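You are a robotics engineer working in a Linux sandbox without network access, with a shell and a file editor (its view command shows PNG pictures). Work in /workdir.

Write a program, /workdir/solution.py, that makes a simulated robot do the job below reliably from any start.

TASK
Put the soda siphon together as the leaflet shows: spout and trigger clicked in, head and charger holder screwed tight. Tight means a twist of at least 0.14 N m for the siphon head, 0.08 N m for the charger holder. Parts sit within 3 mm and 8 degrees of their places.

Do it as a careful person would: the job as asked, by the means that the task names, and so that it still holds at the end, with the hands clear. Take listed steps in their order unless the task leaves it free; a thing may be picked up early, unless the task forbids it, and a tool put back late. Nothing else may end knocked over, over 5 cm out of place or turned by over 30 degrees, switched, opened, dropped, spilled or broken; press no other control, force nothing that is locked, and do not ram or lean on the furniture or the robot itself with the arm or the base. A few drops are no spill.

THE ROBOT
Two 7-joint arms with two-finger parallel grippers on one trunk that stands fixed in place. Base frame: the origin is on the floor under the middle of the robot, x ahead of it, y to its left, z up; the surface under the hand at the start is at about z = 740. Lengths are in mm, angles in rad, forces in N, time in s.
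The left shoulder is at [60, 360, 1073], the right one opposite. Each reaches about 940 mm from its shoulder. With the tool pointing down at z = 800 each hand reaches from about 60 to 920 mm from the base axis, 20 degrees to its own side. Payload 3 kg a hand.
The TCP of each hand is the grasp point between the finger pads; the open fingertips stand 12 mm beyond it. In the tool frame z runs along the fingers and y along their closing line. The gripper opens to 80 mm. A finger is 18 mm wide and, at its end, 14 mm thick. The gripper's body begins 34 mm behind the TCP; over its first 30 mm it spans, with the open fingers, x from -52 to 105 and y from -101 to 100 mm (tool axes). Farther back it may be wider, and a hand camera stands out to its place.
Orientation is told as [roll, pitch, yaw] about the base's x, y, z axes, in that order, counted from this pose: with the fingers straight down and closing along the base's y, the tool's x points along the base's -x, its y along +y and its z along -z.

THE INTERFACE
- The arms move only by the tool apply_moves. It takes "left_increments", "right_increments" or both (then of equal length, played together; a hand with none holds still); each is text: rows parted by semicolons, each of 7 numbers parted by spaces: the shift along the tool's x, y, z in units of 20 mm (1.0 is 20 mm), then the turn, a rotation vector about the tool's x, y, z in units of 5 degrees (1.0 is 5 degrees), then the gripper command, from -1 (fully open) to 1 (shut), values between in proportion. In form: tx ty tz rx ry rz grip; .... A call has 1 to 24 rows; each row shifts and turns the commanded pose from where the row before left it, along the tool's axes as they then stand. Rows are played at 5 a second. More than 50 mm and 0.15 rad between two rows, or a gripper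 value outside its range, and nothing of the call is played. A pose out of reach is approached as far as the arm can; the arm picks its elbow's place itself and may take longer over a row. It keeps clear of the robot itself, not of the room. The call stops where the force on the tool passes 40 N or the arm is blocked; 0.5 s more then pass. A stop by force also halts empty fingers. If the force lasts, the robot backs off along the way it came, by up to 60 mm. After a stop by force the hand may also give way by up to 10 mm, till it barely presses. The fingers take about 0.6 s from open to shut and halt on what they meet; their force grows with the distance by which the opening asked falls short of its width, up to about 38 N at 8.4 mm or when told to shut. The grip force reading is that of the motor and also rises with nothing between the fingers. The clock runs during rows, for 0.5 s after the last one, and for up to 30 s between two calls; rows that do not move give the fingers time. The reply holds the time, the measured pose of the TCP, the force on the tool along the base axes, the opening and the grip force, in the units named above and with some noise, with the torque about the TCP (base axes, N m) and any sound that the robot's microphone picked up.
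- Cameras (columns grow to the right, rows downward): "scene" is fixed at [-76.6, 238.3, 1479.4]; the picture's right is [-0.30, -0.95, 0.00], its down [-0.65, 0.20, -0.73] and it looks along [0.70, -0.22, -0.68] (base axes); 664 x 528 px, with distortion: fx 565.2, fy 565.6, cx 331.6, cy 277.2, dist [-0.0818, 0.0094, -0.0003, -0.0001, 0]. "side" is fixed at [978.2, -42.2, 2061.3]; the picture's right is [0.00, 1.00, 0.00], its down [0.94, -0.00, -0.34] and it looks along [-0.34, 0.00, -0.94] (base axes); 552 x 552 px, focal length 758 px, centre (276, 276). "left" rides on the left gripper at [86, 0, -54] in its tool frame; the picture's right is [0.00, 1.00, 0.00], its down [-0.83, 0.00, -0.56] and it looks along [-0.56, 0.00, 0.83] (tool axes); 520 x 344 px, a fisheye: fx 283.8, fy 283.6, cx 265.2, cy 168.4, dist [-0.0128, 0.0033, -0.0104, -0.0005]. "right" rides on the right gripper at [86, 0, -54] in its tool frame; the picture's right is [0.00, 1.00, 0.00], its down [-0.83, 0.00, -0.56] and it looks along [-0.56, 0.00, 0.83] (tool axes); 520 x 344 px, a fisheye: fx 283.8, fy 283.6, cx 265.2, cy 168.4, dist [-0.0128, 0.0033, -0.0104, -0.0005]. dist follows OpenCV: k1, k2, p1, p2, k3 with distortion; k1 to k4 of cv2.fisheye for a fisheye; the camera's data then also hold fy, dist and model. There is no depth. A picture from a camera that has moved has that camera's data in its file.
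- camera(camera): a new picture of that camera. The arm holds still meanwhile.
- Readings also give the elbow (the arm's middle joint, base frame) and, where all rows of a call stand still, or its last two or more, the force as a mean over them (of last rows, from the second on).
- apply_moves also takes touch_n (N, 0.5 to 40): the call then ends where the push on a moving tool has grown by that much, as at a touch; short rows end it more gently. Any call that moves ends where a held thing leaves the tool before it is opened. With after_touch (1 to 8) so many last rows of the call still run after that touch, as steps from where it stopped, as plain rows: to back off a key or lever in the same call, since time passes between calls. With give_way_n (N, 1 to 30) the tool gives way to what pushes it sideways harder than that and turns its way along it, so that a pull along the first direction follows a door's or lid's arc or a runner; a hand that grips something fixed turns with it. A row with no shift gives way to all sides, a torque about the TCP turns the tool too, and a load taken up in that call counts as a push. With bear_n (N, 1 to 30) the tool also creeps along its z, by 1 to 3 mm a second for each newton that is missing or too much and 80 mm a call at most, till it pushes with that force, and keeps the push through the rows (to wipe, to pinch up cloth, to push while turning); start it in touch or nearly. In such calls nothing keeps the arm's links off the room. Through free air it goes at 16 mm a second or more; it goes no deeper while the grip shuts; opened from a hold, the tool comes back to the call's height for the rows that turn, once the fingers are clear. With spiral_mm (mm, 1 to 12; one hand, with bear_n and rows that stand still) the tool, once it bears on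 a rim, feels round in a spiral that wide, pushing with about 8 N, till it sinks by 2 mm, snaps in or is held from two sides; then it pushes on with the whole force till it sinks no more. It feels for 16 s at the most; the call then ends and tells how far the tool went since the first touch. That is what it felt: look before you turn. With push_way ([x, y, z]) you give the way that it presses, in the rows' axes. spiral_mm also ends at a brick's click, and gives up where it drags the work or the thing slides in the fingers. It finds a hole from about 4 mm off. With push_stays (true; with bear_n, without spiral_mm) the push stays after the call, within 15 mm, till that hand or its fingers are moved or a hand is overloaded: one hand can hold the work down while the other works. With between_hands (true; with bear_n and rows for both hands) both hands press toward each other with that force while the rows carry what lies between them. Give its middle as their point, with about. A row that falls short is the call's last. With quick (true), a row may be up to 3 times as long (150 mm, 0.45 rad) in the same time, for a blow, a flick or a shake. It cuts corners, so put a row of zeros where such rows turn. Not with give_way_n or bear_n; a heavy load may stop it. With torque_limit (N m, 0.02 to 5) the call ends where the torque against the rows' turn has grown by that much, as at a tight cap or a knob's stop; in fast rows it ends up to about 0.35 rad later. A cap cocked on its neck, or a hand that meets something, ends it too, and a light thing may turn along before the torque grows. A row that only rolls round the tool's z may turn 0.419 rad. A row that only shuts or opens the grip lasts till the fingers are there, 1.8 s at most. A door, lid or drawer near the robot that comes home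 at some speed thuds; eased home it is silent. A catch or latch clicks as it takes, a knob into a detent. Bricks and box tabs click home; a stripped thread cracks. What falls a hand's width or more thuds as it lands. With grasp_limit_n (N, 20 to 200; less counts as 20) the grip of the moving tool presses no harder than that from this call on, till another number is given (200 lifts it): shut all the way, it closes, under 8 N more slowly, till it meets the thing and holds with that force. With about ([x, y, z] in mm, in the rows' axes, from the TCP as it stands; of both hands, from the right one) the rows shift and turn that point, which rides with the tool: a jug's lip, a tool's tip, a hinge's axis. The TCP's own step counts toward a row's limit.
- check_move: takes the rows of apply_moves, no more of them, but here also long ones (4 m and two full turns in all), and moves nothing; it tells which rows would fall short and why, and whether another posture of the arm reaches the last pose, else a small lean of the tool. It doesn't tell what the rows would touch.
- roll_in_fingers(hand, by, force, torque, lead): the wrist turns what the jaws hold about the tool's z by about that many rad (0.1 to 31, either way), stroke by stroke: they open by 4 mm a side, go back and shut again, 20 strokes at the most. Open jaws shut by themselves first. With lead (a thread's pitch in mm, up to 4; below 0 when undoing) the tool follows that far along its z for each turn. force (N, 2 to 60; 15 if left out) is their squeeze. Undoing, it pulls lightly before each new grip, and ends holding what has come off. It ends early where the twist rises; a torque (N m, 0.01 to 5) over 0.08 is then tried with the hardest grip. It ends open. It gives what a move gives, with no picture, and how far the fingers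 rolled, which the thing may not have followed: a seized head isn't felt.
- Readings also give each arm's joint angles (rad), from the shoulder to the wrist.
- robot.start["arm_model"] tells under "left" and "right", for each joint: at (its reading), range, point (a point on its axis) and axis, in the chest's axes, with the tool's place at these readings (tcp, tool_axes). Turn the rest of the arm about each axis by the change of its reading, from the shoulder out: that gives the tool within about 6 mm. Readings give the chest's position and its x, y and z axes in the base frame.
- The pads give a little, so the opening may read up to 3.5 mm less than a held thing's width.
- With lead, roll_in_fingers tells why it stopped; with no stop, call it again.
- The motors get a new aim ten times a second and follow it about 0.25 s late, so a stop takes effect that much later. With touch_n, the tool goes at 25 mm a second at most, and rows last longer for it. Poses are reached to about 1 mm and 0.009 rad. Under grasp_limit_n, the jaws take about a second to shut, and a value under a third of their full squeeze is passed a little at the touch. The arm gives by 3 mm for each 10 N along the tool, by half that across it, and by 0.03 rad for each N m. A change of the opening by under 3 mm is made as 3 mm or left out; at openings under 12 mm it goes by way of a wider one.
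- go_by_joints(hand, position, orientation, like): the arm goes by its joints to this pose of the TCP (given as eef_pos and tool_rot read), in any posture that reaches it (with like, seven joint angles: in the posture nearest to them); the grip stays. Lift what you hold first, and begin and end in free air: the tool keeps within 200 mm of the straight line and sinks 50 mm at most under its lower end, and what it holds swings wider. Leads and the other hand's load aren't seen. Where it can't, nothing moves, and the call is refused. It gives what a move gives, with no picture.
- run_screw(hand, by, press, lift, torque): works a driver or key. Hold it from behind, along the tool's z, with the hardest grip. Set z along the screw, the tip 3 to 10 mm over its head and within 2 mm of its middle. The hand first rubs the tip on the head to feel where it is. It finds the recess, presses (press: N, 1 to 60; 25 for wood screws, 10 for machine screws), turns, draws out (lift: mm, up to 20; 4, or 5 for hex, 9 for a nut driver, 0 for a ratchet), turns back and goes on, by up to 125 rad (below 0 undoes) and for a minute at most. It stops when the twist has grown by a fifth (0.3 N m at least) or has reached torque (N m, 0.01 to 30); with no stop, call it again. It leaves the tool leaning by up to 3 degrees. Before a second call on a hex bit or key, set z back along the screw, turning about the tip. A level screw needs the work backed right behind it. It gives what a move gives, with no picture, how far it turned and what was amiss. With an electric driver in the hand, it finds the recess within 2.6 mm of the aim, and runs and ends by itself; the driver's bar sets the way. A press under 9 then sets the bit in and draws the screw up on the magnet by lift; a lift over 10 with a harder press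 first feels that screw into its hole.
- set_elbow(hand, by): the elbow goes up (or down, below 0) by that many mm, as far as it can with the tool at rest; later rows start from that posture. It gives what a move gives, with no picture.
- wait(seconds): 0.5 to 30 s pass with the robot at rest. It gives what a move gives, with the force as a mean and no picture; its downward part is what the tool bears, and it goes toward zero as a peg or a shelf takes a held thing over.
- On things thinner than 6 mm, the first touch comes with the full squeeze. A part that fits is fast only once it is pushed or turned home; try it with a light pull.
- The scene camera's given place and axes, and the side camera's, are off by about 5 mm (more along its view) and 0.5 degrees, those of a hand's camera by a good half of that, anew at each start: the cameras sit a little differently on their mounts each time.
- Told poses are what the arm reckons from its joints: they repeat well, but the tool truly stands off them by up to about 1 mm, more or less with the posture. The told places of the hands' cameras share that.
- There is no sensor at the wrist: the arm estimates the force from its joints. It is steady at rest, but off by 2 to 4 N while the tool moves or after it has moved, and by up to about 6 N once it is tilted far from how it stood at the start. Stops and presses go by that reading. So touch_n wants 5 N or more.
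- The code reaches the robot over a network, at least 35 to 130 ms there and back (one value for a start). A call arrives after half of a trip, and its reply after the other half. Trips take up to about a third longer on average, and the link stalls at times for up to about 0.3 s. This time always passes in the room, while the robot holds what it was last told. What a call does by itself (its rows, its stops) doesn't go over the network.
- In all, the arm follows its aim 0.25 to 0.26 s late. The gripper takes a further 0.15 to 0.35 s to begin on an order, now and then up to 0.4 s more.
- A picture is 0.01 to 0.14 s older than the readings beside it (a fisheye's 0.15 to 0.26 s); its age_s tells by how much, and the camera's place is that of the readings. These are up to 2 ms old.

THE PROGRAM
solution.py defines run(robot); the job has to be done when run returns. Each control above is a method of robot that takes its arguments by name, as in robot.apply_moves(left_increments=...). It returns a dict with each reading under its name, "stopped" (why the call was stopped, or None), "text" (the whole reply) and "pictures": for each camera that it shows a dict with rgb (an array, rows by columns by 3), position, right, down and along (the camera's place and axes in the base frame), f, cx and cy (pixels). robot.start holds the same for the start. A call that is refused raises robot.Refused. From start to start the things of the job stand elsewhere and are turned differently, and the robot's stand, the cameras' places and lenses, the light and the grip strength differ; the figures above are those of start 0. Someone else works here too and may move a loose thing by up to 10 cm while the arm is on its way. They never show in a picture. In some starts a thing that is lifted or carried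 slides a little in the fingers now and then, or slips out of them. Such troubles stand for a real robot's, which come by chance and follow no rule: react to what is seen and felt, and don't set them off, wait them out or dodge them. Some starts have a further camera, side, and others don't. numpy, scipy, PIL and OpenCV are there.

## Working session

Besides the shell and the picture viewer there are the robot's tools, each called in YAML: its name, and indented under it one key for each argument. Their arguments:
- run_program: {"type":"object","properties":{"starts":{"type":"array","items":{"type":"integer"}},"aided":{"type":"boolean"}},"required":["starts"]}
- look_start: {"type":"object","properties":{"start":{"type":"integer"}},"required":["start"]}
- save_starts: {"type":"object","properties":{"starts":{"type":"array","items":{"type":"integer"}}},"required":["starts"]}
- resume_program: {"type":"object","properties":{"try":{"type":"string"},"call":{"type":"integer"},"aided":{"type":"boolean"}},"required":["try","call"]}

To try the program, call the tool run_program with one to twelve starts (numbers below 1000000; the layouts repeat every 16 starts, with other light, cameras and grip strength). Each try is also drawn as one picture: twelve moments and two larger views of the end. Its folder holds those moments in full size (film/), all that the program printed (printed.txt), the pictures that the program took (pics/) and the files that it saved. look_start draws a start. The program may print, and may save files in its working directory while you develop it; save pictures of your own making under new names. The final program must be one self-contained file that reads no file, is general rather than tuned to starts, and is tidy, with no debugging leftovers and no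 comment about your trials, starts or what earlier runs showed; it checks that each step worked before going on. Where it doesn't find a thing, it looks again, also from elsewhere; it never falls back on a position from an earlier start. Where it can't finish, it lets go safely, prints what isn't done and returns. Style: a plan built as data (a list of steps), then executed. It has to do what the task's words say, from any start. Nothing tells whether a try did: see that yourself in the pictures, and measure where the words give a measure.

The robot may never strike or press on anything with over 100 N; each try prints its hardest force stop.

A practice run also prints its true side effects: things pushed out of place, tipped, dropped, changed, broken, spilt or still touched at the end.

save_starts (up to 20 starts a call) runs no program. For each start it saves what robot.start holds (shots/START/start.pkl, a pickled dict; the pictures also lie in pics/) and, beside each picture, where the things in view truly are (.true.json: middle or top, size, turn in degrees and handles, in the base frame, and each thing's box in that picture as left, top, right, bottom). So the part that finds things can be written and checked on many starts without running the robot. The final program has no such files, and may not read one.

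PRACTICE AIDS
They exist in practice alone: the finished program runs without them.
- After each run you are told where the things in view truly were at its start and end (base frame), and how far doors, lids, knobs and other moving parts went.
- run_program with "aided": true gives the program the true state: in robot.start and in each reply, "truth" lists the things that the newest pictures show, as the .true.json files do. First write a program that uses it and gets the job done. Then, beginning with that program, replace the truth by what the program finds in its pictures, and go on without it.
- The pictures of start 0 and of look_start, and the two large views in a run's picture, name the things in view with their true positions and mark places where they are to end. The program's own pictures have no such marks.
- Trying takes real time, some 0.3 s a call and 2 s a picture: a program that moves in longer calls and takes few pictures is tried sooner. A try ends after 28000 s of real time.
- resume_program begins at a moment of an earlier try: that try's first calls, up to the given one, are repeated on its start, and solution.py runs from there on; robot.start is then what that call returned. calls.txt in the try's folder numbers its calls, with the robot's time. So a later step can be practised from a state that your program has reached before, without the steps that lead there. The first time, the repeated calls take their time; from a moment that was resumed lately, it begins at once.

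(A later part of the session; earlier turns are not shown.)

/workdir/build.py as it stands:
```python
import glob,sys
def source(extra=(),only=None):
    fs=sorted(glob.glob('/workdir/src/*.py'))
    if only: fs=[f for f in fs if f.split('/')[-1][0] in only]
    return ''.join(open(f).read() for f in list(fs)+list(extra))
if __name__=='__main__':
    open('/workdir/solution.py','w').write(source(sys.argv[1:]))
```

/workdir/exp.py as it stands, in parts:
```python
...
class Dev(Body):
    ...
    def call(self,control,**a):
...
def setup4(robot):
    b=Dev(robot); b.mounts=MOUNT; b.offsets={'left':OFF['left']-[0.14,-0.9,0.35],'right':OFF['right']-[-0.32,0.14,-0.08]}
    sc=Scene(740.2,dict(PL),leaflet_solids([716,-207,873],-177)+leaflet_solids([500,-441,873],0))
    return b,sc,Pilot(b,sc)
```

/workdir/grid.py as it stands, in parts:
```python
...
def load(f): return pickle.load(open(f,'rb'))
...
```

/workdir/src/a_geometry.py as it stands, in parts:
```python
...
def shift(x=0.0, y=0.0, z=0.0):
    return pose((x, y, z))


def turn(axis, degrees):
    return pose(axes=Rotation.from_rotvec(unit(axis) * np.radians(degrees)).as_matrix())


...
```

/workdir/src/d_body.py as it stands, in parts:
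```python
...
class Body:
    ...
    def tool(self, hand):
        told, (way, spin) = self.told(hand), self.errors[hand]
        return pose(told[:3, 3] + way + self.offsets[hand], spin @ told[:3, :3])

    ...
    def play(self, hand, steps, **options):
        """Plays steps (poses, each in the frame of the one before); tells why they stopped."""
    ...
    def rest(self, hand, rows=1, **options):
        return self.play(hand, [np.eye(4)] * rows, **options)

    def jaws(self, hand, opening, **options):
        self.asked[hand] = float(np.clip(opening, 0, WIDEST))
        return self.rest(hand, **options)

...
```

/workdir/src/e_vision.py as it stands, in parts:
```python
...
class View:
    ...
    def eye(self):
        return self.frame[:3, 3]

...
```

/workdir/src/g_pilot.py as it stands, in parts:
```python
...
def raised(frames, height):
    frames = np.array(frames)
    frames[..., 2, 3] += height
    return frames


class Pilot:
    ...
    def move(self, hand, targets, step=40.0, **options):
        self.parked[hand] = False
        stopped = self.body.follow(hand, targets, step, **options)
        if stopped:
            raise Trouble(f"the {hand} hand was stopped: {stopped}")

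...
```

```bash
cd /workdir && cat runs/009_start4/printed.txt | cut -c1-200 | grep -v "go_by" | sed 's/ M \[[^]]*\]//' | grep -v "apply  r" | head -190
```

```text
routes 13 0.14 21 3.58351893845611
4 7 apply  l p [516.1  91.1 876. ] r [  0.1   0.  -45. ] F [-1.2, 1.8, -1.1] op 80.0 0.0 q7 -0.23  
     T siphon bottle [413.0, -42.0, 830.0] -35.0 0 [740.0, 920.0]
fit sleeve 0.62 [-0.19 -0.04  0.05]
7 9 apply  l p [516.   90.4 876.1] r [  0.1   0.  -45. ] F [-0.9, 1.6, -1.7] op 49.9 0.1 q7 -0.23  
8 10 apply  l p [515.6  91.5 825.5] r [  0.    0.  -44.9] F [-0.1, -0.3, -1.7] op 49.9 0.0 q7 -0.24  
9 11 apply  l p [517.1  92.2 810.7] r [  0.1   0.  -45. ] F [-0.8, 0.3, 0.3] op 49.9 0.0 q7 -0.24  
10 12 apply {'grasp_limit_n': 20} l p [517.1  92.2 810.6] r [  0.1   0.  -45. ] F [-0.4, 0.4, 0.3] op 28.6 18.3 q7 -0.24  
11 13 apply  l p [517.1  92.2 810.7] r [  0.1   0.  -45. ] F [-0.5, 0.2, 0.4] op 28.6 18.1 q7 -0.24  
12 14 apply  l p [515.4  91.5 850.2] r [  0.   0. -45.] F [0.3, 2.1, -1.4] op 28.6 18.8 q7 -0.24  
bring 22 0
13 17 apply  l p [ 514.4   92.5 1145.3] r [  0.1   0.  -45. ] F [0.7, -0.7, 0.8] op 28.6 18.1 q7 -0.26  
15 21 apply  l p [412.5 -41.9 997.2] r [  0.1   0.  -45. ] F [0.4, 1.1, -1.5] op 28.6 18.5 q7 0.07  
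observer 8 0.73 [ 413.02 -193.24 1040.75] 8.077430853832634
     T white filler sleeve [412.0, -43.0, 958.0] 86.0 1 [926.0, 990.0]
     T white filler sleeve [412.0, -43.0, 958.0] 86.0 1 [926.0, 990.0]
held 0.7 360 [ 0.52  0.28 -0.01] [ 0.8  -0.63  0.  ] target 0.63 [ 0.14 -0.2  -0.46] [0. 0. 0.]
err [ 0.81  1.27 -0.71] [ 0.99 -0.15  0.  ]
   settle [  0.81   1.27 -15.71]
22 28 apply  l p [413.1 -40.7 981.4] r [  0.   0. -45.] F [-0.9, 1.2, 0.2] op 28.6 18.0 q7 0.07  
   settle [ 0.41 -0.23 -0.01]
23 29 apply  l p [414.  -41.1 981.4] r [  0.   0. -45.] F [-2.2, 1.7, 0.1] op 28.6 18.4 q7 0.07  
   settle [-0.49  0.17 -0.01]
24 30 apply  l p [413.9 -41.1 981.4] r [  0.   0. -45.] F [-2.4, 1.7, 0.0] op 28.6 18.4 q7 0.07  
   settle [-0.39  0.17 -0.01]
25 31 apply  l p [412.9 -40.7 981.5] r [  0.   0. -45.] F [-1.6, 0.5, 0.4] op 28.6 18.0 q7 0.07  
   settle [ 0.61 -0.23 -0.11]
26 32 apply  l p [413.9 -41.2 981.3] r [  0.   0. -45.] F [-1.5, 1.5, 0.4] op 28.6 18.1 q7 0.07  
27 34 apply {'touch_n': 6} l p [413.4 -41.3 932.4] r [  0.   0. -45.] F [-0.8, 2.1, 0.7] op 28.6 18.0 q7 0.07  
28 35 apply  l p [413.3 -41.3 932.3] r [  0.   0. -45.] F [-0.4, 1.9, 0.3] op 44.6 0.2 q7 0.07  
29 36 apply  l p [413.2 -41.2 992.7] r [  0.   -0.1 -45. ] F [-1.9, 0.5, -0.6] op 44.6 0.0 q7 0.07  
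30 37 apply  l p [413.2 -41.2 992.4] r [  0.   0. -45.] F [-1.7, 0.9, -0.3] op 79.5 0.1 q7 0.07  
     T white filler sleeve [413.0, -41.0, 882.0] 86.0 0 [851.0, 914.0]
routes 15 0.11 22 2.9589366475895496
36 44 apply  l p [ 413.7  -40.7 1087.5] r [  0.   -0.1 -45. ] F [-0.2, 1.9, 0.2] op 79.5 0.0 q7 0.06  
38 47 apply  l p [299.2  49.1 821.8] r [  0.    0.  -29.7] F [-2.8, 1.1, -1.0] op 79.5 0.2 q7 0.42  
     T white filler sleeve [413.0, -41.0, 882.0] 86.0 0 [851.0, 914.0]
fit seal 0.77 [-0.33  0.06 -0.02]
41 50 apply  l p [299.8  49.9 820.8] r [  0.1  -0.1 -29.6] F [-0.7, 1.1, -2.3] op 49.6 0.0 q7 0.43  
42 51 apply  l p [298.5  49.  772. ] r [  0.2   0.1 -30.2] F [-0.1, 1.6, -0.4] op 49.6 0.0 q7 0.46  
43 52 apply  l p [298.5  49.2 756. ] r [ -0.3   0.1 -29.7] F [-0.3, 0.3, -0.7] op 49.6 0.0 q7 0.46  
44 53 apply {'grasp_limit_n': 20} l p [298.3  49.2 756.2] r [ -0.3   0.1 -29.7] F [1.7, 0.2, -1.5] op 26.6 17.0 q7 0.46  
45 54 apply  l p [298.4  49.2 756.2] r [ -0.3   0.1 -29.7] F [1.7, 0.2, -1.3] op 26.6 16.7 q7 0.46  
46 56 apply  l p [298.   49.2 796.5] r [  0.2  -0.2 -30.1] F [-1.3, 1.2, -1.3] op 26.6 16.3 q7 0.45  
bring 22 0
47 58 apply  l p [ 297.6   50.6 1091. ] r [  0.1  -0.3 -30. ] F [0.0, 1.8, -2.2] op 26.6 17.3 q7 0.38  
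49 60 apply  l p [412.  -40.9 941.8] r [ -0.3   0.3 -30. ] F [0.2, 1.9, -1.5] op 26.6 16.9 q7 0.33  
observer 9 0.74 [ 452.46 -188.27 1040.29] 8.077430853832636
     T white filler sleeve [413.0, -41.0, 882.0] 86.0 0 [851.0, 914.0]
     T orange seal [413.0, -42.0, 929.0] 76.0 1 [924.0, 933.0]
     T white filler sleeve [413.0, -41.0, 882.0] 86.0 0 [851.0, 914.0]
     T orange seal [413.0, -42.0, 929.0] 76.0 1 [924.0, 933.0]
held 0.63 153 [-1.19 -0.13  1.75] [ 0.51 -0.64  0.  ] target 0.59 [ 0.08  0.21 -0.23] [0. 0. 0.]
err [0.61 0.54 1.71] [ 0.82 -0.23  0.  ]
   settle [ 0.61  0.54 -3.79]
56 68 apply  l p [412.2 -41.3 938.2] r [ -0.3   0.4 -30. ] F [-0.6, 0.7, 0.9] op 26.6 17.1 q7 0.33  
   settle [0.21 0.84 0.21]
57 69 apply  l p [412.7 -40.6 938.1] r [ -0.3   0.4 -30. ] F [-1.2, 0.8, -0.1] op 26.6 16.7 q7 0.32  
   settle [-0.29  0.14  0.31]
58 70 apply  l p [412.8 -40.3 939.2] r [ -0.3   0.4 -30. ] F [-1.4, 1.1, -0.9] op 26.6 16.5 q7 0.32  
   settle [-0.39 -0.16 -0.79]
59 71 apply  l p [411.8 -40.1 938.2] r [ -0.3   0.4 -30. ] F [-0.4, 0.8, -0.4] op 26.6 16.2 q7 0.32  
   settle [ 0.61 -0.36  0.21]
60 72 apply  l p [412.9 -40.6 938. ] r [ -0.3   0.4 -30. ] F [-0.5, 0.7, -1.0] op 26.6 16.0 q7 0.32  
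61 73 apply {'touch_n': 8} l p [412.6 -40.3 932.7] r [ -0.3   0.4 -30. ] F [-1.1, 1.0, 0.6] op 26.6 16.6 q7 0.32  
     T white filler sleeve [413.0, -41.0, 882.0] 86.0 0 [851.0, 914.0]
     T orange seal [414.0, -41.0, 920.0] 76.0 1 [915.0, 924.0]
64 75 apply  l p [412.6 -40.4 933. ] r [ -0.3   0.4 -30. ] F [-0.8, 1.2, 0.8] op 44.5 0.0 q7 0.32  
65 76 apply  l p [412.6 -40.4 948.2] r [ -0.3   0.4 -30. ] F [-1.1, -0.2, -1.3] op 44.5 0.0 q7 0.32  
     T white filler sleeve [413.0, -41.0, 882.0] 86.0 0 [851.0, 914.0]
     T orange seal [414.0, -41.0, 918.0] 76.0 0 [914.0, 923.0]
68 79 apply  l p [412.6 -40.3 948.1] r [ -0.3   0.4 -30. ] F [-1.3, 0.0, -1.8] op 0.0 9.4 q7 0.32  
69 82 apply {'touch_n': 10} l p [413.2 -41.2 935.1] r [ -0.2   0.1 -30. ] F [-0.9, 0.0, -0.2] op 0.0 9.3 q7 0.33 STOP stopped in row 11 (left hand): the force on the tool change
70 83 apply  l p [412.3 -40.6 935.1] r [ -0.2   0.1 -30. ] F [-1.2, 0.8, -0.6] op 0.0 9.0 q7 0.33  
71 84 apply  l p [412.2 -40.6 995. ] r [ -0.2   0.1 -30. ] F [-0.5, 1.1, -0.4] op 0.0 9.2 q7 0.33  
72 85 apply  l p [412.2 -40.7 995.1] r [ -0.2   0.1 -30. ] F [-0.6, 1.4, -0.9] op 79.8 0.0 q7 0.33  
     T white filler sleeve [413.0, -42.0, 882.0] 85.0 0 [851.0, 914.0]
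     T orange seal [413.0, -41.0, 918.0] 76.0 0 [914.0, 923.0]
routes 23 0.1 0 3.58351893845611
78 92 apply  l p [ 413.   -40.7 1087.2] r [ -0.2   0.  -30. ] F [-0.2, 2.5, -2.2] op 79.8 0.1 q7 0.32  
80 96 apply  l p [610.   36.7 991.3] r [ 0.1 -0.2  0.3] F [0.8, 0.9, -1.9] op 79.8 0.0 q7 0.54  
     T white filler sleeve [413.0, -42.0, 882.0] 85.0 0 [851.0, 914.0]
     T orange seal [413.0, -41.0, 918.0] 76.0 0 [914.0, 923.0]
fit tube 0.54 [ 0.56 -1.   -0.1 ]
83 100 apply  l p [610.4  37.  991.2] r [ 0.1 -0.2  0.3] F [0.8, 0.7, -1.8] op 39.0 0.1 q7 0.54  
84 101 apply  l p [609.1  36.3 942.7] r [-0.6 -0.4  0.2] F [0.0, 2.2, -0.2] op 39.0 0.1 q7 0.54  
85 102 apply  l p [608.8  35.8 925.9] r [-0.6 -0.4  0.3] F [-1.2, 1.5, 0.1] op 39.0 0.0 q7 0.54  
86 103 apply {'grasp_limit_n': 200} l p [608.9  35.8 926. ] r [-0.6 -0.4 -0.2] F [-0.4, 1.7, -0.8] op 17.1 23.8 q7 0.53  
87 104 apply  l p [608.9  35.8 926. ] r [-0.6 -0.4 -0.2] F [-0.6, 1.6, -0.7] op 17.1 24.1 q7 0.53  
88 105 apply  l p [608.6  35.8 966.7] r [-0.6 -0.4  0.3] F [-1.8, 0.4, -0.4] op 17.1 23.3 q7 0.54  
bring 22 0
89 108 apply  l p [ 607.1   35.8 1254. ] r [-0.6 -0.3  0.3] F [-1.8, 0.8, -2.2] op 17.1 24.2 q7 0.55  
91 110 apply  l p [ 412.4  -41.6 1104.9] r [ 0.1 -0.1  0.1] F [0.1, 0.6, 1.3] op 17.1 23.7 q7 0.84  
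observer 5 0.67 [ 413.24 -193.23 1040.07] 7.28107663889005
     T white filler sleeve [413.0, -42.0, 882.0] 85.0 0 [851.0, 914.0]
     T orange seal [413.0, -41.0, 918.0] 76.0 0 [914.0, 923.0]
     T dip tube [412.0, -41.0, 1018.0] 178.0 1 [927.0, 1109.0]
     T white filler sleeve [413.0, -42.0, 882.0] 85.0 0 [851.0, 914.0]
     T orange seal [413.0, -41.0, 918.0] 76.0 0 [914.0, 923.0]
     T dip tube [412.0, -41.0, 1018.0] 178.0 1 [927.0, 1109.0]
held 0.73 425 [-0.69  0.02 -0.85] [-0.38  0.26  0.  ] target 0.6 [-0.23 -0.04 -0.11] [0. 0. 0.]
err [ 1.34 -0.6  -0.9 ] [-0.08 -0.43 -0.  ]
   settle [ 1.34 -0.6  -5.9 ]
98 118 apply  l p [ 413.9  -41.7 1099.3] r [-0.3  0.1  0. ] F [-0.1, 0.9, -1.0] op 17.1 23.9 q7 0.84  
   settle [-0.26 -0.   -0.1 ]
99 119 apply {'touch_n': 6} l p [ 413.8  -42.  1087.2] r [-0.3  0.1  0. ] F [-0.5, 2.4, 0.6] op 17.1 23.7 q7 0.84  
100 127 apply {'touch_n': 12} l p [414.6 -41.8 935.1] r [-0.3  0.1  0. ] F [-0.4, 0.5, 1.8] op 17.1 23.6 q7 0.88 STOP stopped in row 9 (left hand): the force on the tool changed b
     T white filler sleeve [414.0, -42.0, 882.0] 85.0 0 [851.0, 914.0]
     T orange seal [414.0, -42.0, 918.0] 76.0 0 [914.0, 923.0]
     T dip tube [414.0, -42.0, 848.0] 178.0 1 [757.0, 939.0]
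103 129 apply  l p [414.6 -41.8 935.1] r [-0.3  0.1  0. ] F [-0.4, 0.4, 0.8] op 40.2 0.1 q7 0.88  
104 130 apply  l p [414.2 -41.7 995.1] r [-0.3  0.1  0. ] F [-0.8, -0.1, -0.4] op 40.2 0.0 q7 0.85  
105 131 apply  l p [414.2 -41.6 995.1] r [-0.3  0.1  0.1] F [-1.2, -0.4, 0.0] op 80.0 0.1 q7 0.85  
     T white filler sleeve [414.0, -42.0, 882.0] 85.0 0 [851.0, 914.0]
     T orange seal [414.0, -42.0, 918.0] 76.0 0 [914.0, 923.0]
     T dip tube [415.0, -42.0, 846.0] 178.0 0 [755.0, 937.0]
routes 1 0.05 1 3.58351893845611
111 138 apply  l p [ 413.9  -41.7 1087.7] r [-0.4  0.1  0.1] F [-0.1, 2.3, -0.7] op 80.0 0.1 q7 0.84  
113 143 apply  l p [405.5 100.9 835.7] r [ -0.1   0.1 -90.7] F [0.1, 1.7, -0.5] op 80.0 0.0 q7 -0.94  
     T white filler sleeve [414.0, -42.0, 882.0] 85.0 0 [851.0, 914.0]
     T orange seal [414.0, -42.0, 918.0] 76.0 0 [914.0, 923.0]
     T dip tube [415.0, -42.0, 846.0] 178.0 0 [755.0, 937.0]
fit head 0.79 [ 0.03  0.16 -0.18]
116 145 apply  l p [405.4 100.6 835.8] r [  0.    0.  -90.6] F [-0.2, 2.1, -0.2] op 70.1 0.1 q7 -0.94  
117 146 apply  l p [405.9 101.  784.8] r [ -0.2   0.2 -90.1] F [0.2, 1.9, 0.6] op 70.1 0.0 q7 -0.93  
118 146 apply  l p [406.8 100.1 770.4] r [  0.3  -0.2 -90.2] F [-0.5, 0.8, -1.0] op 70.1 0.1 q7 -0.93  
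119 148 apply  l p [406.8 100.1 770.5] r [  0.3  -0.2 -90.6] F [0.3, 1.0, -0.7] op 49.8 24.2 q7 -0.93  
120 149 apply  l p [406.8 100.1 770.5] r [  0.3  -0.2 -90.6] F [0.2, 1.1, -0.7] op 49.8 24.2 q7 -0.93  
121 150 apply  l p [405.4 101.3 810.7] r [ -0.1   0.1 -90.1] F [-0.7, 1.7, -3.0] op 49.8 24.0 q7 -0.93  
bring 22 0
122 152 apply  l p [ 404.6  100.8 1105.3] r [ -0.1   0.1 -90.1] F [-1.2, 0.5, -0.9] op 49.8 24.0 q7 -0.94  
124 157 apply  l p [413.5 -42.  969.2] r [  0.2   0.  -89.6] F [1.4, 0.8, -0.4] op 49.8 24.3 q7 -0.7  
observer 10 0.78 [ 520.38 -148.8  1039.95] 8.077430853832634
     T white filler sleeve [414.0, -42.0, 882.0] 85.0 0 [851.0, 914.0]
     T orange seal [414.0, -42.0, 918.0] 76.0 0 [914.0, 923.0]
     T dip tube [415.0, -42.0, 846.0] 178.0 0 [755.0, 937.0]
     T siphon head [414.0, -44.0, 966.0] -179.0 0 [938.0, 995.0]
     T white filler sleeve [414.0, -42.0, 882.0] 85.0 0 [851.0, 914.0]
     T orange seal [414.0, -42.0, 918.0] 76.0 0 [914.0, 923.0]
     T dip tube [415.0, -42.0, 846.0] 178.0 0 [755.0, 937.0]
     T siphon head [414.0, -44.0, 966.0] -179.0 0 [938.0, 995.0]
held 0.62 562 [0.48 0.03 0.34] [ 0.11 -0.01 -0.21] target 0.59 [ 0.06 -0.6   0.12] [0. 0. 0.]
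err [-0.5  -0.6   0.34] [ 0.03  0.04 -0.  ]
   settle [ -0.5   -0.6  -16.66]
131 165 apply  l p [413.2 -41.8 952.1] r [  0.2   0.  -89.6] F [-0.4, -0.3, 0.9] op 49.8 23.7 q7 -0.7  
   settle [-0.2  -0.7   0.44]
132 166 apply  l p [412.3 -43.2 953.1] r [  0.2   0.  -89.6] F [-0.4, 1.0, 0.1] op 49.8 24.4 q7 -0.7  
   settle [ 0.7   0.7  -0.56]
133 167 apply  l p [413.1 -42.3 951.8] r [  0.2   0.  -89.6] F [-0.5, -0.6, 0.3] op 49.8 24.1 q7 -0.7  
   settle [-0.1  -0.2   0.74]
134 169 apply {'touch_n': 6} l p [413.1 -42.  941.7] r [  0.2   0.  -89.6] F [0.1, 2.0, -1.7] op 49.8 24.1 q7 -0.7 STOP stopped in row 9 (left hand): the force on the tool change
     T white filler sleeve [413.0, -42.0, 883.0] 85.0 0 [851.0, 914.0]
     T orange seal [414.0, -42.0, 919.0] 76.0 0 [914.0, 923.0]
     T dip tube [415.0, -42.0, 846.0] 178.0 0 [755.0, 937.0]
     T siphon head [413.0, -44.0, 939.0] -179.0 0 [911.0, 967.0]
```

```bash
cd /workdir && cat >> exp.py <<'E'
def resume4(robot,asked,**places):
    st=pickle.load(open('/workdir/shots/4/start.pkl','rb'))
    for k in st:
        if k not in robot.start: robot.start[k]=st[k]
    b,sc,p=setup4(robot); b.asked.update(asked)
    b.errors={'left':(np.array([0.14,-0.9,0.35]),np.eye(3)),'right':(np.array([-0.32,0.14,-0.08]),np.eye(3))}
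    sc.places.update(places)
    return b,sc,p
E
cat > e2.py <<'E'
def run(robot):
    b,sc,p=resume4(robot,{'left':0}); h='left'; o='right'
    try:
        r=b.call('wait',seconds=0.6); print(r['text']); print(r.keys())
        def tr():
            r=b.call('camera',camera=o)
            for t in r['truth']:
                if t['name'] in('siphon head','siphon bottle'): print('   T',t)
        p.move(o,[shift(40,-40,30)@b.tool(o)])
        for k in range(6):
            st=b.play(h,[turn(Z,20)]*4,bear_n=5,torque_limit=0.25)
            if not st: st=b.play(h,[turn(Z,20)]*4,bear_n=5,torque_limit=0.25)
            b.rest(h,2); tr()
            if st: break
            T=b.tool(h); b.jaws(h,70); up=raised(T,30); p.move(h,[up]); b.play(h,[turn(Z,-22.5)]*8); p.move(h,[T@turn(Z,-180)]); b.jaws(h,0)
    finally:
        pickle.dump(b.data,open('data.pkl','wb'))
E
python3 build.py s4.py exp.py lib1.py e2.py; tail -3 runs/009_start4/calls.txt
```

```text
134 169.0 s apply_moves
135 170.0 s wait
136 170.1 s camera
```

resume_program:
  try: "009_start4"
  call: 134
  aided: true

```text
start 4: the program ran to its end; ended at 238 s after 56 calls; force stops 0; side effects: sf head is still touched; picture: runs/010_start4/film.png
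truly, at the start (base frame, mm): siphon bottle middle [413.0, -42.0, 830.0], turned -35.0 degrees; white filler sleeve middle [516.0, 91.0, 771.0], turned 86.0 degrees; orange seal middle [299.0, 49.0, 744.0], turned 80.0 degrees; dip tube middle [609.0, 35.0, 839.0], turned 178.0 degrees; soda charger middle [815.0, 106.0, 772.0], turned 34.0 degrees; siphon head middle [406.0, 98.0, 768.0], turned 180.0 degrees; steel spout middle [571.0, 134.0, 746.0], turned 84.0 degrees; red trigger middle [654.0, -41.0, 747.0], turned 61.0 degrees; charger holder middle [252.0, 120.0, 755.0], turned 22.0 degrees; leaflet middle [716.0, -207.0, 873.0], turned -177.0 degrees; leaflet middle [500.0, -441.0, 873.0], turned 0.0 degrees; drying block middle [666.0, 78.0, 760.0], turned 178.0 degrees
truly, at the end (base frame, mm): siphon bottle middle [416.0, -45.0, 830.0], turned -46.0 degrees; white filler sleeve middle [416.0, -45.0, 882.0], turned 73.0 degrees; orange seal middle [416.0, -45.0, 918.0], turned 64.0 degrees; dip tube middle [417.0, -46.0, 846.0], turned 166.0 degrees; soda charger middle [815.0, 106.0, 772.0], turned 34.0 degrees; siphon head middle [418.0, -44.0, 934.0], turned -60.0 degrees; steel spout middle [571.0, 134.0, 746.0], turned 84.0 degrees; red trigger middle [654.0, -41.0, 747.0], turned 61.0 degrees; charger holder middle [252.0, 120.0, 755.0], turned 22.0 degrees; leaflet middle [716.0, -207.0, 873.0], turned -177.0 degrees; drying block middle [666.0, 78.0, 760.0], turned 178.0 degrees; leaflet middle [500.0, -441.0, 873.0], turned 0.0 degrees
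37.1] r [   0.     0.2 -172.6] F [-0.3, 0.4, 5.4] M [-0.01, 0.01, -0.06] op 49.8 24.3 q7 -2.01  
41 220 apply  l p [415.7 -44.2 937.1] r [   0.     0.2 -172.5] F [-0.2, 0.3, 5.4] M [-0.04, -0.02, -0.05] op 49.8 23.2 q7 -2.01  
   T {'name': 'siphon bottle', 'centre': [415.0, -45.0, 830.0], 'size': [90.0, 90.0, 180.0], 'yaw': -45.0, 'tilt': 0, 'foot_top_z': [740.0, 920.0]}
   T {'name': 'siphon head', 'centre': [413.0, -45.0, 935.0], 'size': [50.0, 87.0, 56.0], 'yaw': 100.0, 'tilt': 0, 'foot_top_z': [907.0, 963.0]}
43 221 apply  l p [415.9 -44.3 937.1] r [  -0.1    0.1 -172.4] F [-1.7, 0.6, 0.1] M [-0.13, -0.12, -0.04] op 69.8 0.0 q7 -2.0  
44 222 apply  l p [415.  -42.8 965. ] r [   0.     0.1 -172.4] F [-0.1, 1.4, -1.1] M [-0.21, -0.08, -0.18] op 69.8 0.0 q7 -2.06  
45 224 apply  l p [414.3 -42.8 964.7] r [ 0.  -0.2  8. ] F [-0.9, 1.8, 0.3] M [-0.21, -0.06, -0.07] op 69.8 0.0 q7 1.05  
46 225 apply  l p [415.4 -44.3 937.4] r [ 0.  -0.2  7.1] F [-0.3, 1.3, -1.1] M [-0.14, 0.13, 0.0] op 69.8 0.1 q7 1.07  
47 227 apply  l p [415.4 -44.3 937.2] r [ 0.1 -0.2  7.1] F [-0.4, 1.8, -2.7] M [-0.22, 0.1, 0.07] op 49.8 23.7 q7 1.07  
48 228 apply {'bear_n': 5, 'torque_limit': 0.25} l p [415.9 -44.1 936.7] r [  0.   -0.2 -72.8] F [-3.0, 2.3, 3.9] M [-0.21, 0.0, 0.05] op 49.8 23.5 q7 -0.3  
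49 230 apply {'bear_n': 5, 'torque_limit': 0.25} l p [416.4 -44.6 936.3] r [   0.1    0.1 -152.9] F [0.1, 1.1, 8.0] M [-0.13, 0.22, -0.03] op 49.8 24.5 q7 -1.65  
50 231 apply  l p [416.3 -44.6 936.3] r [   0.1    0.1 -152.9] F [0.4, 1.1, 7.5] M [-0.12, 0.19, -0.01] op 49.8 24.1 q7 -1.65  
   T {'name': 'siphon bottle', 'centre': [416.0, -45.0, 830.0], 'size': [90.0, 90.0, 180.0], 'yaw': -46.0, 'tilt': 0, 'foot_top_z': [740.0, 920.0]}
   T {'name': 'siphon head', 'centre': [418.0, -44.0, 934.0], 'size': [50.0, 87.0, 56.0], 'yaw': -60.0, 'tilt': 0, 'foot_top_z': [906.0, 962.0]}
52 232 apply  l p [416.4 -44.6 936.4] r [   0.1    0.1 -152.9] F [-0.2, 1.1, 0.9] M [-0.17, 0.06, 0.01] op 69.8 0.0 q7 -1.65  
53 233 apply  l p [415.7 -44.3 963.3] r [   0.1    0.1 -152.8] F [-0.5, 2.8, -2.6] M [-0.31, 0.01, 0.04] op 69.8 0.1 q7 -1.7  
54 235 apply  l p [415.1 -44.5 963.6] r [ 0.  -0.2 27.3] F [-1.9, 2.1, 0.1] M [-0.29, -0.17, 0.0] op 69.8 0.2 q7 1.4  
55 236 apply  l p [416.7 -44.1 936.3] r [ 0.1 -0.2 26.8] F [-2.4, 1.9, -1.5] M [-0.16, -0.06, 0.11] op 69.8 0.0 q7 1.42  
56 238 apply  l p [416.5 -44.6 936.2] r [ 0.1 -0.2 26.6] F [-3.3, 0.7, -0.4] M [0.01, -0.19, 0.07] op 49.8 24.0 q7 1.41
```

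```bash
cd /workdir && cat runs/010_start4/printed.txt | cut -c1-260 | head -120
```

```text
1 170 wait {'seconds': 0.6} l p [413.4 -42.  942.1] r [  0.2   0.  -89.6] F [0.3, 2.1, -1.7] M [-0.26, 0.05, 0.16] op 49.8 23.8 q7 -0.7  
1 170 wait {'seconds': 0.6} r p [ 519.1 -149.  1039. ] r [  0.  -30.8 135.1] F [3.1, 1.7, 2.3] M [-0.35, 0.19, 0.2] op 80.0 0.1 q7 -2.29  
clock: 170.1
left_eef_pos: [413.4, -42.3, 942.1]
left_tool_rot: [0.003, 0.0, -1.564]
left_ft_force: [0.3, 2.1, -1.7]
left_mean force: [0.24, 1.97, -1.7]
left_moment: [-0.26, 0.05, 0.16]
left_opening: 49.8
left_finger_force: 23.8
left_joint angles: [0.787, 0.14, 0.065, 2.257, -0.017, 0.744, -0.702]
left_elbow: [145.1, 266.9, 1373.9]
right_eef_pos: [519.1, -148.7, 1039.0]
right_tool_rot: [0.0, -0.538, 2.358]
right_ft_force: [3.1, 1.7, 2.3]
right_mean force: [3.13, 1.7, 2.28]
right_moment: [-0.35, 0.19, 0.2]
right_opening: 80.0
right_finger_force: 0.1
right_joint angles: [0.251, 0.059, 0.016, 2.08, 0.476, 1.319, -2.285]
right_elbow: [156.9, -334.1, 1384.2]
chest position: [0.1, -0.0, 1073.2]
chest axes: [[1.0, 0.0, 0.0], [0.0, 1.0, 0.0], [0.0, 0.0, 1.0]]
dict_keys(['stopped', 'text', 'clock', 'left_eef_pos', 'left_tool_rot', 'left_ft_force', 'left_mean force', 'left_moment', 'left_opening', 'left_finger_force', 'left_joint angles', 'left_elbow', 'right_eef_pos', 'right_tool_rot', 'right_ft_force', 'right_mean 
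2 171 apply  r p [ 558.8 -188.8 1069.1] r [  0.  -30.9 135.1] F [1.9, 1.2, 0.7] M [-0.26, 0.11, -0.01] op 80.0 0.0 q7 -2.32  
3 173 apply {'bear_n': 5, 'torque_limit': 0.25} l p [414.3 -42.6 941.4] r [   0.5    0.2 -169.8] F [1.2, -1.2, 1.9] M [-0.04, 0.28, 0.04] op 49.8 24.1 q7 -2.09  
4 174 apply {'bear_n': 5, 'torque_limit': 0.25} l p [414.6 -42.8 940.9] r [  0.1   0.4 109.9] F [-0.5, 0.6, 5.4] M [-0.39, 0.09, -0.11] op 49.8 24.2 q7 -3.47  
5 175 apply  l p [414.5 -42.8 940.9] r [  0.1   0.4 110. ] F [-0.5, 1.1, 5.8] M [-0.36, 0.1, -0.08] op 49.8 24.2 q7 -3.47  
   T {'name': 'siphon bottle', 'centre': [415.0, -43.0, 830.0], 'size': [90.0, 90.0, 180.0], 'yaw': -41.0, 'tilt': 0, 'foot_top_z': [740.0, 920.0]}
   T {'name': 'siphon head', 'centre': [414.0, -41.0, 938.0], 'size': [50.0, 87.0, 56.0], 'yaw': 20.0, 'tilt': 0, 'foot_top_z': [910.0, 966.0]}
7 176 apply  l p [414.5 -42.6 940.8] r [  0.2   0.3 109.9] F [-1.8, 1.6, -1.2] M [-0.27, -0.17, -0.07] op 69.8 0.0 q7 -3.47  
8 177 apply  l p [413.4 -42.7 968.1] r [ -0.3   0.2 110.4] F [-1.0, 1.1, 0.5] M [-0.17, -0.12, -0.12] op 69.8 0.0 q7 -3.47  
9 180 apply  l p [413.3 -42.7 968.3] r [  0.3  -0.3 -69.1] F [0.6, 4.1, -0.3] M [-0.48, 0.08, 0.03] op 69.8 0.0 q7 -0.33  
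10 180 apply  l p [414.5 -42.4 940.8] r [ -0.1  -0.4 -70.6] F [-1.2, 1.7, -1.3] M [-0.16, -0.09, 0.03] op 69.8 0.0 q7 -0.36  
11 182 apply  l p [414.6 -42.7 940.8] r [ -0.3  -0.4 -70.6] F [0.8, -0.3, -0.6] M [-0.05, 0.09, -0.03] op 49.8 24.0 q7 -0.36  
12 184 apply {'bear_n': 5, 'torque_limit': 0.25} l p [415.3 -42.9 940.3] r [  -0.2   -0.5 -150.6] F [-2.8, 2.9, 5.2] M [-0.03, 0.08, -0.03] op 49.8 24.2 q7 -1.74  
13 186 apply {'bear_n': 5, 'torque_limit': 0.25} l p [415.1 -42.7 940. ] r [  0.1   0.3 129.1] F [1.3, 0.0, 5.1] M [0.2, -0.06, 0.02] op 49.8 24.6 q7 -3.1  
14 186 apply  l p [415.1 -42.8 939.9] r [  0.1   0.3 129.1] F [1.5, 0.0, 4.7] M [0.16, -0.04, 0.02] op 49.8 23.5 q7 -3.1  
   T {'name': 'siphon bottle', 'centre': [414.0, -43.0, 830.0], 'size': [90.0, 90.0, 180.0], 'yaw': -41.0, 'tilt': 0, 'foot_top_z': [740.0, 920.0]}
   T {'name': 'siphon head', 'centre': [416.0, -44.0, 937.0], 'size': [50.0, 87.0, 56.0], 'yaw': -140.0, 'tilt': 0, 'foot_top_z': [909.0, 966.0]}
16 188 apply  l p [415.  -42.8 939.9] r [  0.1   0.2 129.1] F [1.3, 0.6, 0.4] M [-0.02, 0.1, 0.03] op 69.8 0.1 q7 -3.1  
17 189 apply  l p [414.7 -42.2 967.4] r [  0.1   0.3 129.6] F [0.6, 2.1, 0.3] M [-0.29, 0.09, -0.13] op 69.8 0.0 q7 -3.12  
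18 191 apply  l p [415.  -42.5 967.4] r [ -0.2  -0.4 -50.1] F [-0.2, 0.9, -1.0] M [-0.08, -0.09, -0.07] op 69.8 0.0 q7 0.0  
19 192 apply  l p [414.9 -43.1 940.4] r [ -0.3  -0.1 -51.6] F [-1.7, 1.1, 1.2] M [-0.06, -0.07, 0.03] op 69.8 0.1 q7 -0.01  
20 193 apply  l p [414.7 -43.1 940.1] r [ -0.2  -0.1 -51.6] F [-1.6, 1.6, 0.1] M [-0.17, -0.05, 0.02] op 49.8 24.3 q7 -0.01  
21 195 apply {'bear_n': 5, 'torque_limit': 0.25} l p [414.5 -43.1 939.9] r [  -0.1   -0.4 -131.3] F [-2.8, 0.3, 3.3] M [0.06, 0.21, 0.05] op 49.8 24.9 q7 -1.38  
22 196 apply {'bear_n': 5, 'torque_limit': 0.25} l p [414.6 -43.  939.4] r [  0.    0.  148.4] F [-1.7, 2.1, 3.5] M [0.27, -0.22, 0.06] op 49.8 24.1 q7 -2.74  
23 197 apply  l p [414.2 -43.1 939.2] r [  0.    0.  148.5] F [-1.6, 1.6, 3.4] M [0.3, -0.22, 0.06] op 49.8 23.6 q7 -2.74  
   T {'name': 'siphon bottle', 'centre': [415.0, -43.0, 830.0], 'size': [90.0, 90.0, 180.0], 'yaw': -41.0, 'tilt': 0, 'foot_top_z': [740.0, 920.0]}
   T {'name': 'siphon head', 'centre': [413.0, -42.0, 936.0], 'size': [50.0, 87.0, 56.0], 'yaw': 60.0, 'tilt': 0, 'foot_top_z': [908.0, 964.0]}
25 199 apply  l p [414.1 -43.1 939.3] r [ -0.1   0.  148.4] F [-0.9, 0.5, 0.1] M [0.01, -0.13, 0.07] op 69.8 0.1 q7 -2.74  
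26 200 apply  l p [415.4 -42.  966.5] r [  0.5   0.  148.5] F [-0.6, 1.7, 0.2] M [-0.19, -0.12, -0.04] op 69.8 0.0 q7 -2.78  
27 202 apply  l p [414.3 -42.8 966.8] r [ -0.5  -0.2 -30.7] F [0.4, 2.2, -1.6] M [-0.33, 0.11, 0.13] op 69.8 0.1 q7 0.35  
28 203 apply  l p [414.7 -43.7 939.4] r [  0.1   0.2 -32.1] F [-1.1, 1.9, 1.8] M [-0.21, -0.04, -0.05] op 69.8 0.1 q7 0.36  
29 204 apply  l p [414.8 -43.6 939. ] r [  0.1   0.2 -32.1] F [-0.8, 2.2, 0.0] M [-0.23, -0.04, 0.03] op 49.8 23.8 q7 0.36  
30 206 apply {'bear_n': 5, 'torque_limit': 0.25} l p [414.9 -43.5 938.6] r [   0.1    0.2 -112.3] F [-1.8, 1.3, 3.4] M [0.09, -0.05, -0.15] op 49.8 24.0 q7 -1.01  
31 208 apply {'bear_n': 5, 'torque_limit': 0.25} l p [414.7 -43.1 938.2] r [  0.1   0.2 168. ] F [-0.1, 1.9, 2.9] M [-0.08, 0.03, 0.09] op 49.8 23.9 q7 -2.37  
32 209 apply  l p [414.8 -43.1 938.2] r [  0.1   0.2 168. ] F [-1.3, 2.8, 3.9] M [-0.1, 0.03, 0.1] op 49.8 24.3 q7 -2.37  
   T {'name': 'siphon bottle', 'centre': [415.0, -43.0, 830.0], 'size': [90.0, 90.0, 180.0], 'yaw': -42.0, 'tilt': 0, 'foot_top_z': [740.0, 920.0]}
   T {'name': 'siphon head', 'centre': [417.0, -44.0, 935.0], 'size': [50.0, 87.0, 56.0], 'yaw': -100.0, 'tilt': 0, 'foot_top_z': [907.0, 964.0]}
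34 210 apply  l p [414.7 -43.1 938.1] r [  0.1   0.2 167.9] F [-0.4, 1.6, -1.3] M [-0.05, 0.03, 0.1] op 69.8 0.0 q7 -2.37  
35 211 apply  l p [415.7 -42.5 966.1] r [  0.1   0.  168. ] F [0.6, 0.0, 0.5] M [-0.11, -0.03, -0.06] op 69.8 0.0 q7 -2.42  
36 213 apply  l p [414.9 -43.1 966.4] r [ -0.1  -0.1 -11.5] F [-1.6, 2.6, 0.2] M [-0.4, -0.18, -0.06] op 69.8 0.1 q7 0.7  
37 214 apply  l p [414.4 -43.1 937.6] r [ -0.1   0.  -12.5] F [-0.1, 1.9, -0.1] M [-0.29, -0.02, 0.11] op 69.8 0.0 q7 0.71  
38 216 apply  l p [414.4 -43.  937.8] r [ -0.2  -0.1 -12.5] F [0.1, 1.7, 0.0] M [-0.26, -0.01, 0.08] op 49.8 24.0 q7 0.71  
39 217 apply {'bear_n': 5, 'torque_limit': 0.25} l p [415.3 -43.5 937.6] r [  0.   -0.1 -92.4] F [3.1, 1.3, 4.8] M [-0.13, 0.38, -0.02] op 49.8 24.1 q7 -0.66  
40 219 apply {'bear_n': 5, 'torque_limit': 0.25} l p [415.7 -44.2 937.1] r [   0.     0.2 -172.6] F [-0.3, 0.4, 5.4] M [-0.01, 0.01, -0.06] op 49.8 24.3 q7 -2.01  
41 220 apply  l p [415.7 -44.2 937.1] r [   0.     0.2 -172.5] F [-0.2, 0.3, 5.4] M [-0.04, -0.02, -0.05] op 49.8 23.2 q7 -2.01  
   T {'name': 'siphon bottle', 'centre': [415.0, -45.0, 830.0], 'size': [90.0, 90.0, 180.0], 'yaw': -45.0, 'tilt': 0, 'foot_top_z': [740.0, 920.0]}
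   T {'name': 'siphon head', 'centre': [413.0, -45.0, 935.0], 'size': [50.0, 87.0, 56.0], 'yaw': 100.0, 'tilt': 0, 'foot_top_z': [907.0, 963.0]}
43 221 apply  l p [415.9 -44.3 937.1] r [  -0.1    0.1 -172.4] F [-1.7, 0.6, 0.1] M [-0.13, -0.12, -0.04] op 69.8 0.0 q7 -2.0  
44 222 apply  l p [415.  -42.8 965. ] r [   0.     0.1 -172.4] F [-0.1, 1.4, -1.1] M [-0.21, -0.08, -0.18] op 69.8 0.0 q7 -2.06  
45 224 apply  l p [414.3 -42.8 964.7] r [ 0.  -0.2  8. ] F [-0.9, 1.8, 0.3] M [-0.21, -0.06, -0.07] op 69.8 0.0 q7 1.05  
46 225 apply  l p [415.4 -44.3 937.4] r [ 0.  -0.2  7.1] F [-0.3, 1.3, -1.1] M [-0.14, 0.13, 0.0] op 69.8 0.1 q7 1.07  
47 227 apply  l p [415.4 -44.3 937.2] r [ 0.1 -0.2  7.1] F [-0.4, 1.8, -2.7] M [-0.22, 0.1, 0.07] op 49.8 23.7 q7 1.07  
48 228 apply {'bear_n': 5, 'torque_limit': 0.25} l p [415.9 -44.1 936.7] r [  0.   -0.2 -72.8] F [-3.0, 2.3, 3.9] M [-0.21, 0.0, 0.05] op 49.8 23.5 q7 -0.3  
49 230 apply {'bear_n': 5, 'torque_limit': 0.25} l p [416.4 -44.6 936.3] r [   0.1    0.1 -152.9] F [0.1, 1.1, 8.0] M [-0.13, 0.22, -0.03] op 49.8 24.5 q7 -1.65  
50 231 apply  l p [416.3 -44.6 936.3] r [   0.1    0.1 -152.9] F [0.4, 1.1, 7.5] M [-0.12, 0.19, -0.01] op 49.8 24.1 q7 -1.65  
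   T {'name': 'siphon bottle', 'centre': [416.0, -45.0, 830.0], 'size': [90.0, 90.0, 180.0], 'yaw': -46.0, 'tilt': 0, 'foot_top_z': [740.0, 920.0]}
   T {'name': 'siphon head', 'centre': [418.0, -44.0, 934.0], 'size': [50.0, 87.0, 56.0], 'yaw': -60.0, 'tilt': 0, 'foot_top_z': [906.0, 962.0]}
52 232 apply  l p [416.4 -44.6 936.4] r [   0.1    0.1 -152.9] F [-0.2, 1.1, 0.9] M [-0.17, 0.06, 0.01] op 69.8 0.0 q7 -1.65  
53 233 apply  l p [415.7 -44.3 963.3] r [   0.1    0.1 -152.8] F [-0.5, 2.8, -2.6] M [-0.31, 0.01, 0.04] op 69.8 0.1 q7 -1.7  
54 235 apply  l p [415.1 -44.5 963.6] r [ 0.  -0.2 27.3] F [-1.9, 2.1, 0.1] M [-0.29, -0.17, 0.0] op 69.8 0.2 q7 1.4  
55 236 apply  l p [416.7 -44.1 936.3] r [ 0.1 -0.2 26.8] F [-2.4, 1.9, -1.5] M [-0.16, -0.06, 0.11] op 69.8 0.0 q7 1.42  
56 238 apply  l p [416.5 -44.6 936.2] r [ 0.1 -0.2 26.6] F [-3.3, 0.7, -0.4] M [0.01, -0.19, 0.07] op 49.8 24.0 q7 1.41  
```

```bash
cd /workdir && cat > e2.py <<'E'
def run(robot):
    b,sc,p=resume4(robot,{'left':0}); h='left'; o='right'
    try:
        def tr():
            r=b.call('camera',camera=o); T={t['name']:t for t in r['truth']}
            a,c=T['siphon head'],T['siphon bottle']; print('   T head',a['centre'],a['yaw'],a['tilt'],a['foot_top_z'],'bottle',c['centre'],c['yaw'],c['tilt'],'rel',(a['yaw']-c['yaw'])%360); return c['yaw']
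        y0=tr(); done=False
        for k in range(3):
            for i in range(18):
                st=b.play(h,[turn(Z,5)]*3,bear_n=15); y=tr()
                if abs(y-y0)>8: done=True; break
            if done: break
            T=b.tool(h); b.jaws(h,70); up=raised(T,30); p.move(h,[up]); b.play(h,[turn(Z,-22.5)]*8); p.move(h,[T@turn(Z,-180)]); b.jaws(h,0)
        for i in range(4):
            st=b.play(h,[turn(Z,2)]*3,bear_n=30); y=tr()
    finally:
        pickle.dump(b.data,open('data.pkl','wb'))
E
python3 build.py s4.py exp.py lib1.py e2.py; tail -2 runs/010_start4/calls.txt
```

```text
189 235.9 s apply_moves
190 237.6 s apply_moves
```

resume_program:
  try: "010_start4"
  call: 190
  aided: true

```text
start 4: the program ran to its end; ended at 255 s after 29 calls; force stops 0; side effects: sf head is still touched; picture: runs/011_start4/film.png
truly, at the start (base frame, mm): siphon bottle middle [413.0, -42.0, 830.0], turned -35.0 degrees; white filler sleeve middle [516.0, 91.0, 771.0], turned 86.0 degrees; orange seal middle [299.0, 49.0, 744.0], turned 80.0 degrees; dip tube middle [609.0, 35.0, 839.0], turned 178.0 degrees; soda charger middle [815.0, 106.0, 772.0], turned 34.0 degrees; siphon head middle [406.0, 98.0, 768.0], turned 180.0 degrees; steel spout middle [571.0, 134.0, 746.0], turned 84.0 degrees; red trigger middle [654.0, -41.0, 747.0], turned 61.0 degrees; charger holder middle [252.0, 120.0, 755.0], turned 22.0 degrees; leaflet middle [716.0, -207.0, 873.0], turned -177.0 degrees; leaflet middle [500.0, -441.0, 873.0], turned 0.0 degrees; drying block middle [666.0, 78.0, 760.0], turned 178.0 degrees
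truly, at the end (base frame, mm): siphon bottle middle [418.0, -47.0, 830.0], turned -85.0 degrees; soda charger middle [815.0, 106.0, 772.0], turned 34.0 degrees; siphon head middle [416.0, -49.0, 933.0], turned 131.0 degrees; steel spout middle [571.0, 134.0, 746.0], turned 84.0 degrees; red trigger middle [654.0, -41.0, 747.0], turned 61.0 degrees; charger holder middle [252.0, 120.0, 755.0], turned 22.0 degrees; leaflet middle [716.0, -207.0, 873.0], turned -177.0 degrees; drying block middle [666.0, 78.0, 760.0], turned 178.0 degrees; leaflet middle [500.0, -441.0, 873.0], turned 0.0 degrees
0.0 0 [905.0, 962.0] bottle [416.0, -45.0, 830.0] -46.0 0 rel 286.0
10 244 apply {'bear_n': 15} l p [416.8 -44.9 935.7] r [  0.   -0.6 -48.5] F [-2.8, 1.7, 14.7] M [0.06, -0.07, 0.0] op 49.8 23.8 q7 0.13  
   T head [418.0, -47.0, 933.0] -135.0 0 [905.0, 961.0] bottle [416.0, -45.0, 830.0] -46.0 0 rel 271.0
12 245 apply {'bear_n': 15} l p [416.8 -45.  935.5] r [  0.1  -0.6 -63.3] F [-1.9, 2.1, 15.6] M [0.11, 0.09, 0.09] op 49.8 24.0 q7 -0.12  
   T head [418.0, -47.0, 933.0] -150.0 0 [905.0, 961.0] bottle [417.0, -45.0, 830.0] -46.0 0 rel 256.0
14 246 apply {'bear_n': 15} l p [416.7 -44.9 935.4] r [  0.1  -0.5 -78.4] F [-0.1, 2.9, 12.3] M [-0.17, 0.34, 0.03] op 49.8 24.2 q7 -0.37  
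   T head [417.0, -47.0, 933.0] -165.0 0 [905.0, 961.0] bottle [417.0, -45.0, 830.0] -46.0 0 rel 241.0
16 247 apply {'bear_n': 15} l p [417.7 -45.9 935.1] r [  0.3  -0.2 -93.1] F [-2.1, 2.6, 15.6] M [0.02, -0.07, 0.07] op 49.8 24.0 q7 -0.61  
   T head [418.0, -48.0, 933.0] -180.0 0 [905.0, 961.0] bottle [418.0, -46.0, 830.0] -48.0 0 rel 228.0
18 249 apply {'bear_n': 15} l p [417.3 -45.9 934.7] r [   0.5   -0.3 -108.2] F [-0.4, -1.1, 15.3] M [0.02, 0.1, 0.06] op 49.8 23.6 q7 -0.87  
   T head [417.0, -48.0, 933.0] 165.0 0 [905.0, 961.0] bottle [418.0, -46.0, 830.0] -53.0 0 rel 218.0
20 250 apply {'bear_n': 15} l p [417.6 -46.2 934. ] r [   0.4   -0.1 -122.9] F [-0.4, 1.4, 16.2] M [-0.13, 0.23, 0.18] op 49.6 23.8 q7 -1.11  
   T head [417.0, -48.0, 933.0] 152.0 0 [905.0, 961.0] bottle [418.0, -46.0, 830.0] -64.0 0 rel 216.0
22 251 apply {'bear_n': 30} l p [418.  -46.7 932.4] r [   0.1   -0.2 -128.5] F [-0.5, 3.6, 27.8] M [0.0, 0.52, 0.58] op 49.3 22.9 q7 -1.2  
   T head [417.0, -48.0, 933.0] 149.0 0 [905.0, 961.0] bottle [418.0, -47.0, 830.0] -67.0 0 rel 216.0
24 252 apply {'bear_n': 30} l p [417.5 -47.5 932.6] r [   0.1    0.  -134.4] F [-2.4, 3.1, 30.2] M [0.09, 0.38, 0.6] op 49.3 22.9 q7 -1.29  
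   T head [417.0, -49.0, 933.0] 143.0 0 [905.0, 961.0] bottle [418.0, -48.0, 830.0] -73.0 0 rel 216.0
26 254 apply {'bear_n': 30} l p [417.4 -47.2 932.6] r [   0.1    0.  -140.5] F [-2.1, 0.0, 27.2] M [-0.01, 0.23, 0.43] op 49.3 22.8 q7 -1.39  
   T head [416.0, -49.0, 933.0] 137.0 0 [905.0, 961.0] bottle [418.0, -47.0, 830.0] -79.0 0 rel 216.0
28 255 apply {'bear_n': 30} l p [417.4 -47.2 932.6] r [   0.1    0.1 -146.6] F [-0.9, 0.6, 30.2] M [0.11, 0.33, 0.39] op 49.3 23.2 q7 -1.49  
   T head [416.0, -49.0, 933.0] 131.0 0 [905.0, 961.0] bottle [418.0, -47.0, 830.0] -85.0 0 rel 216.0
```

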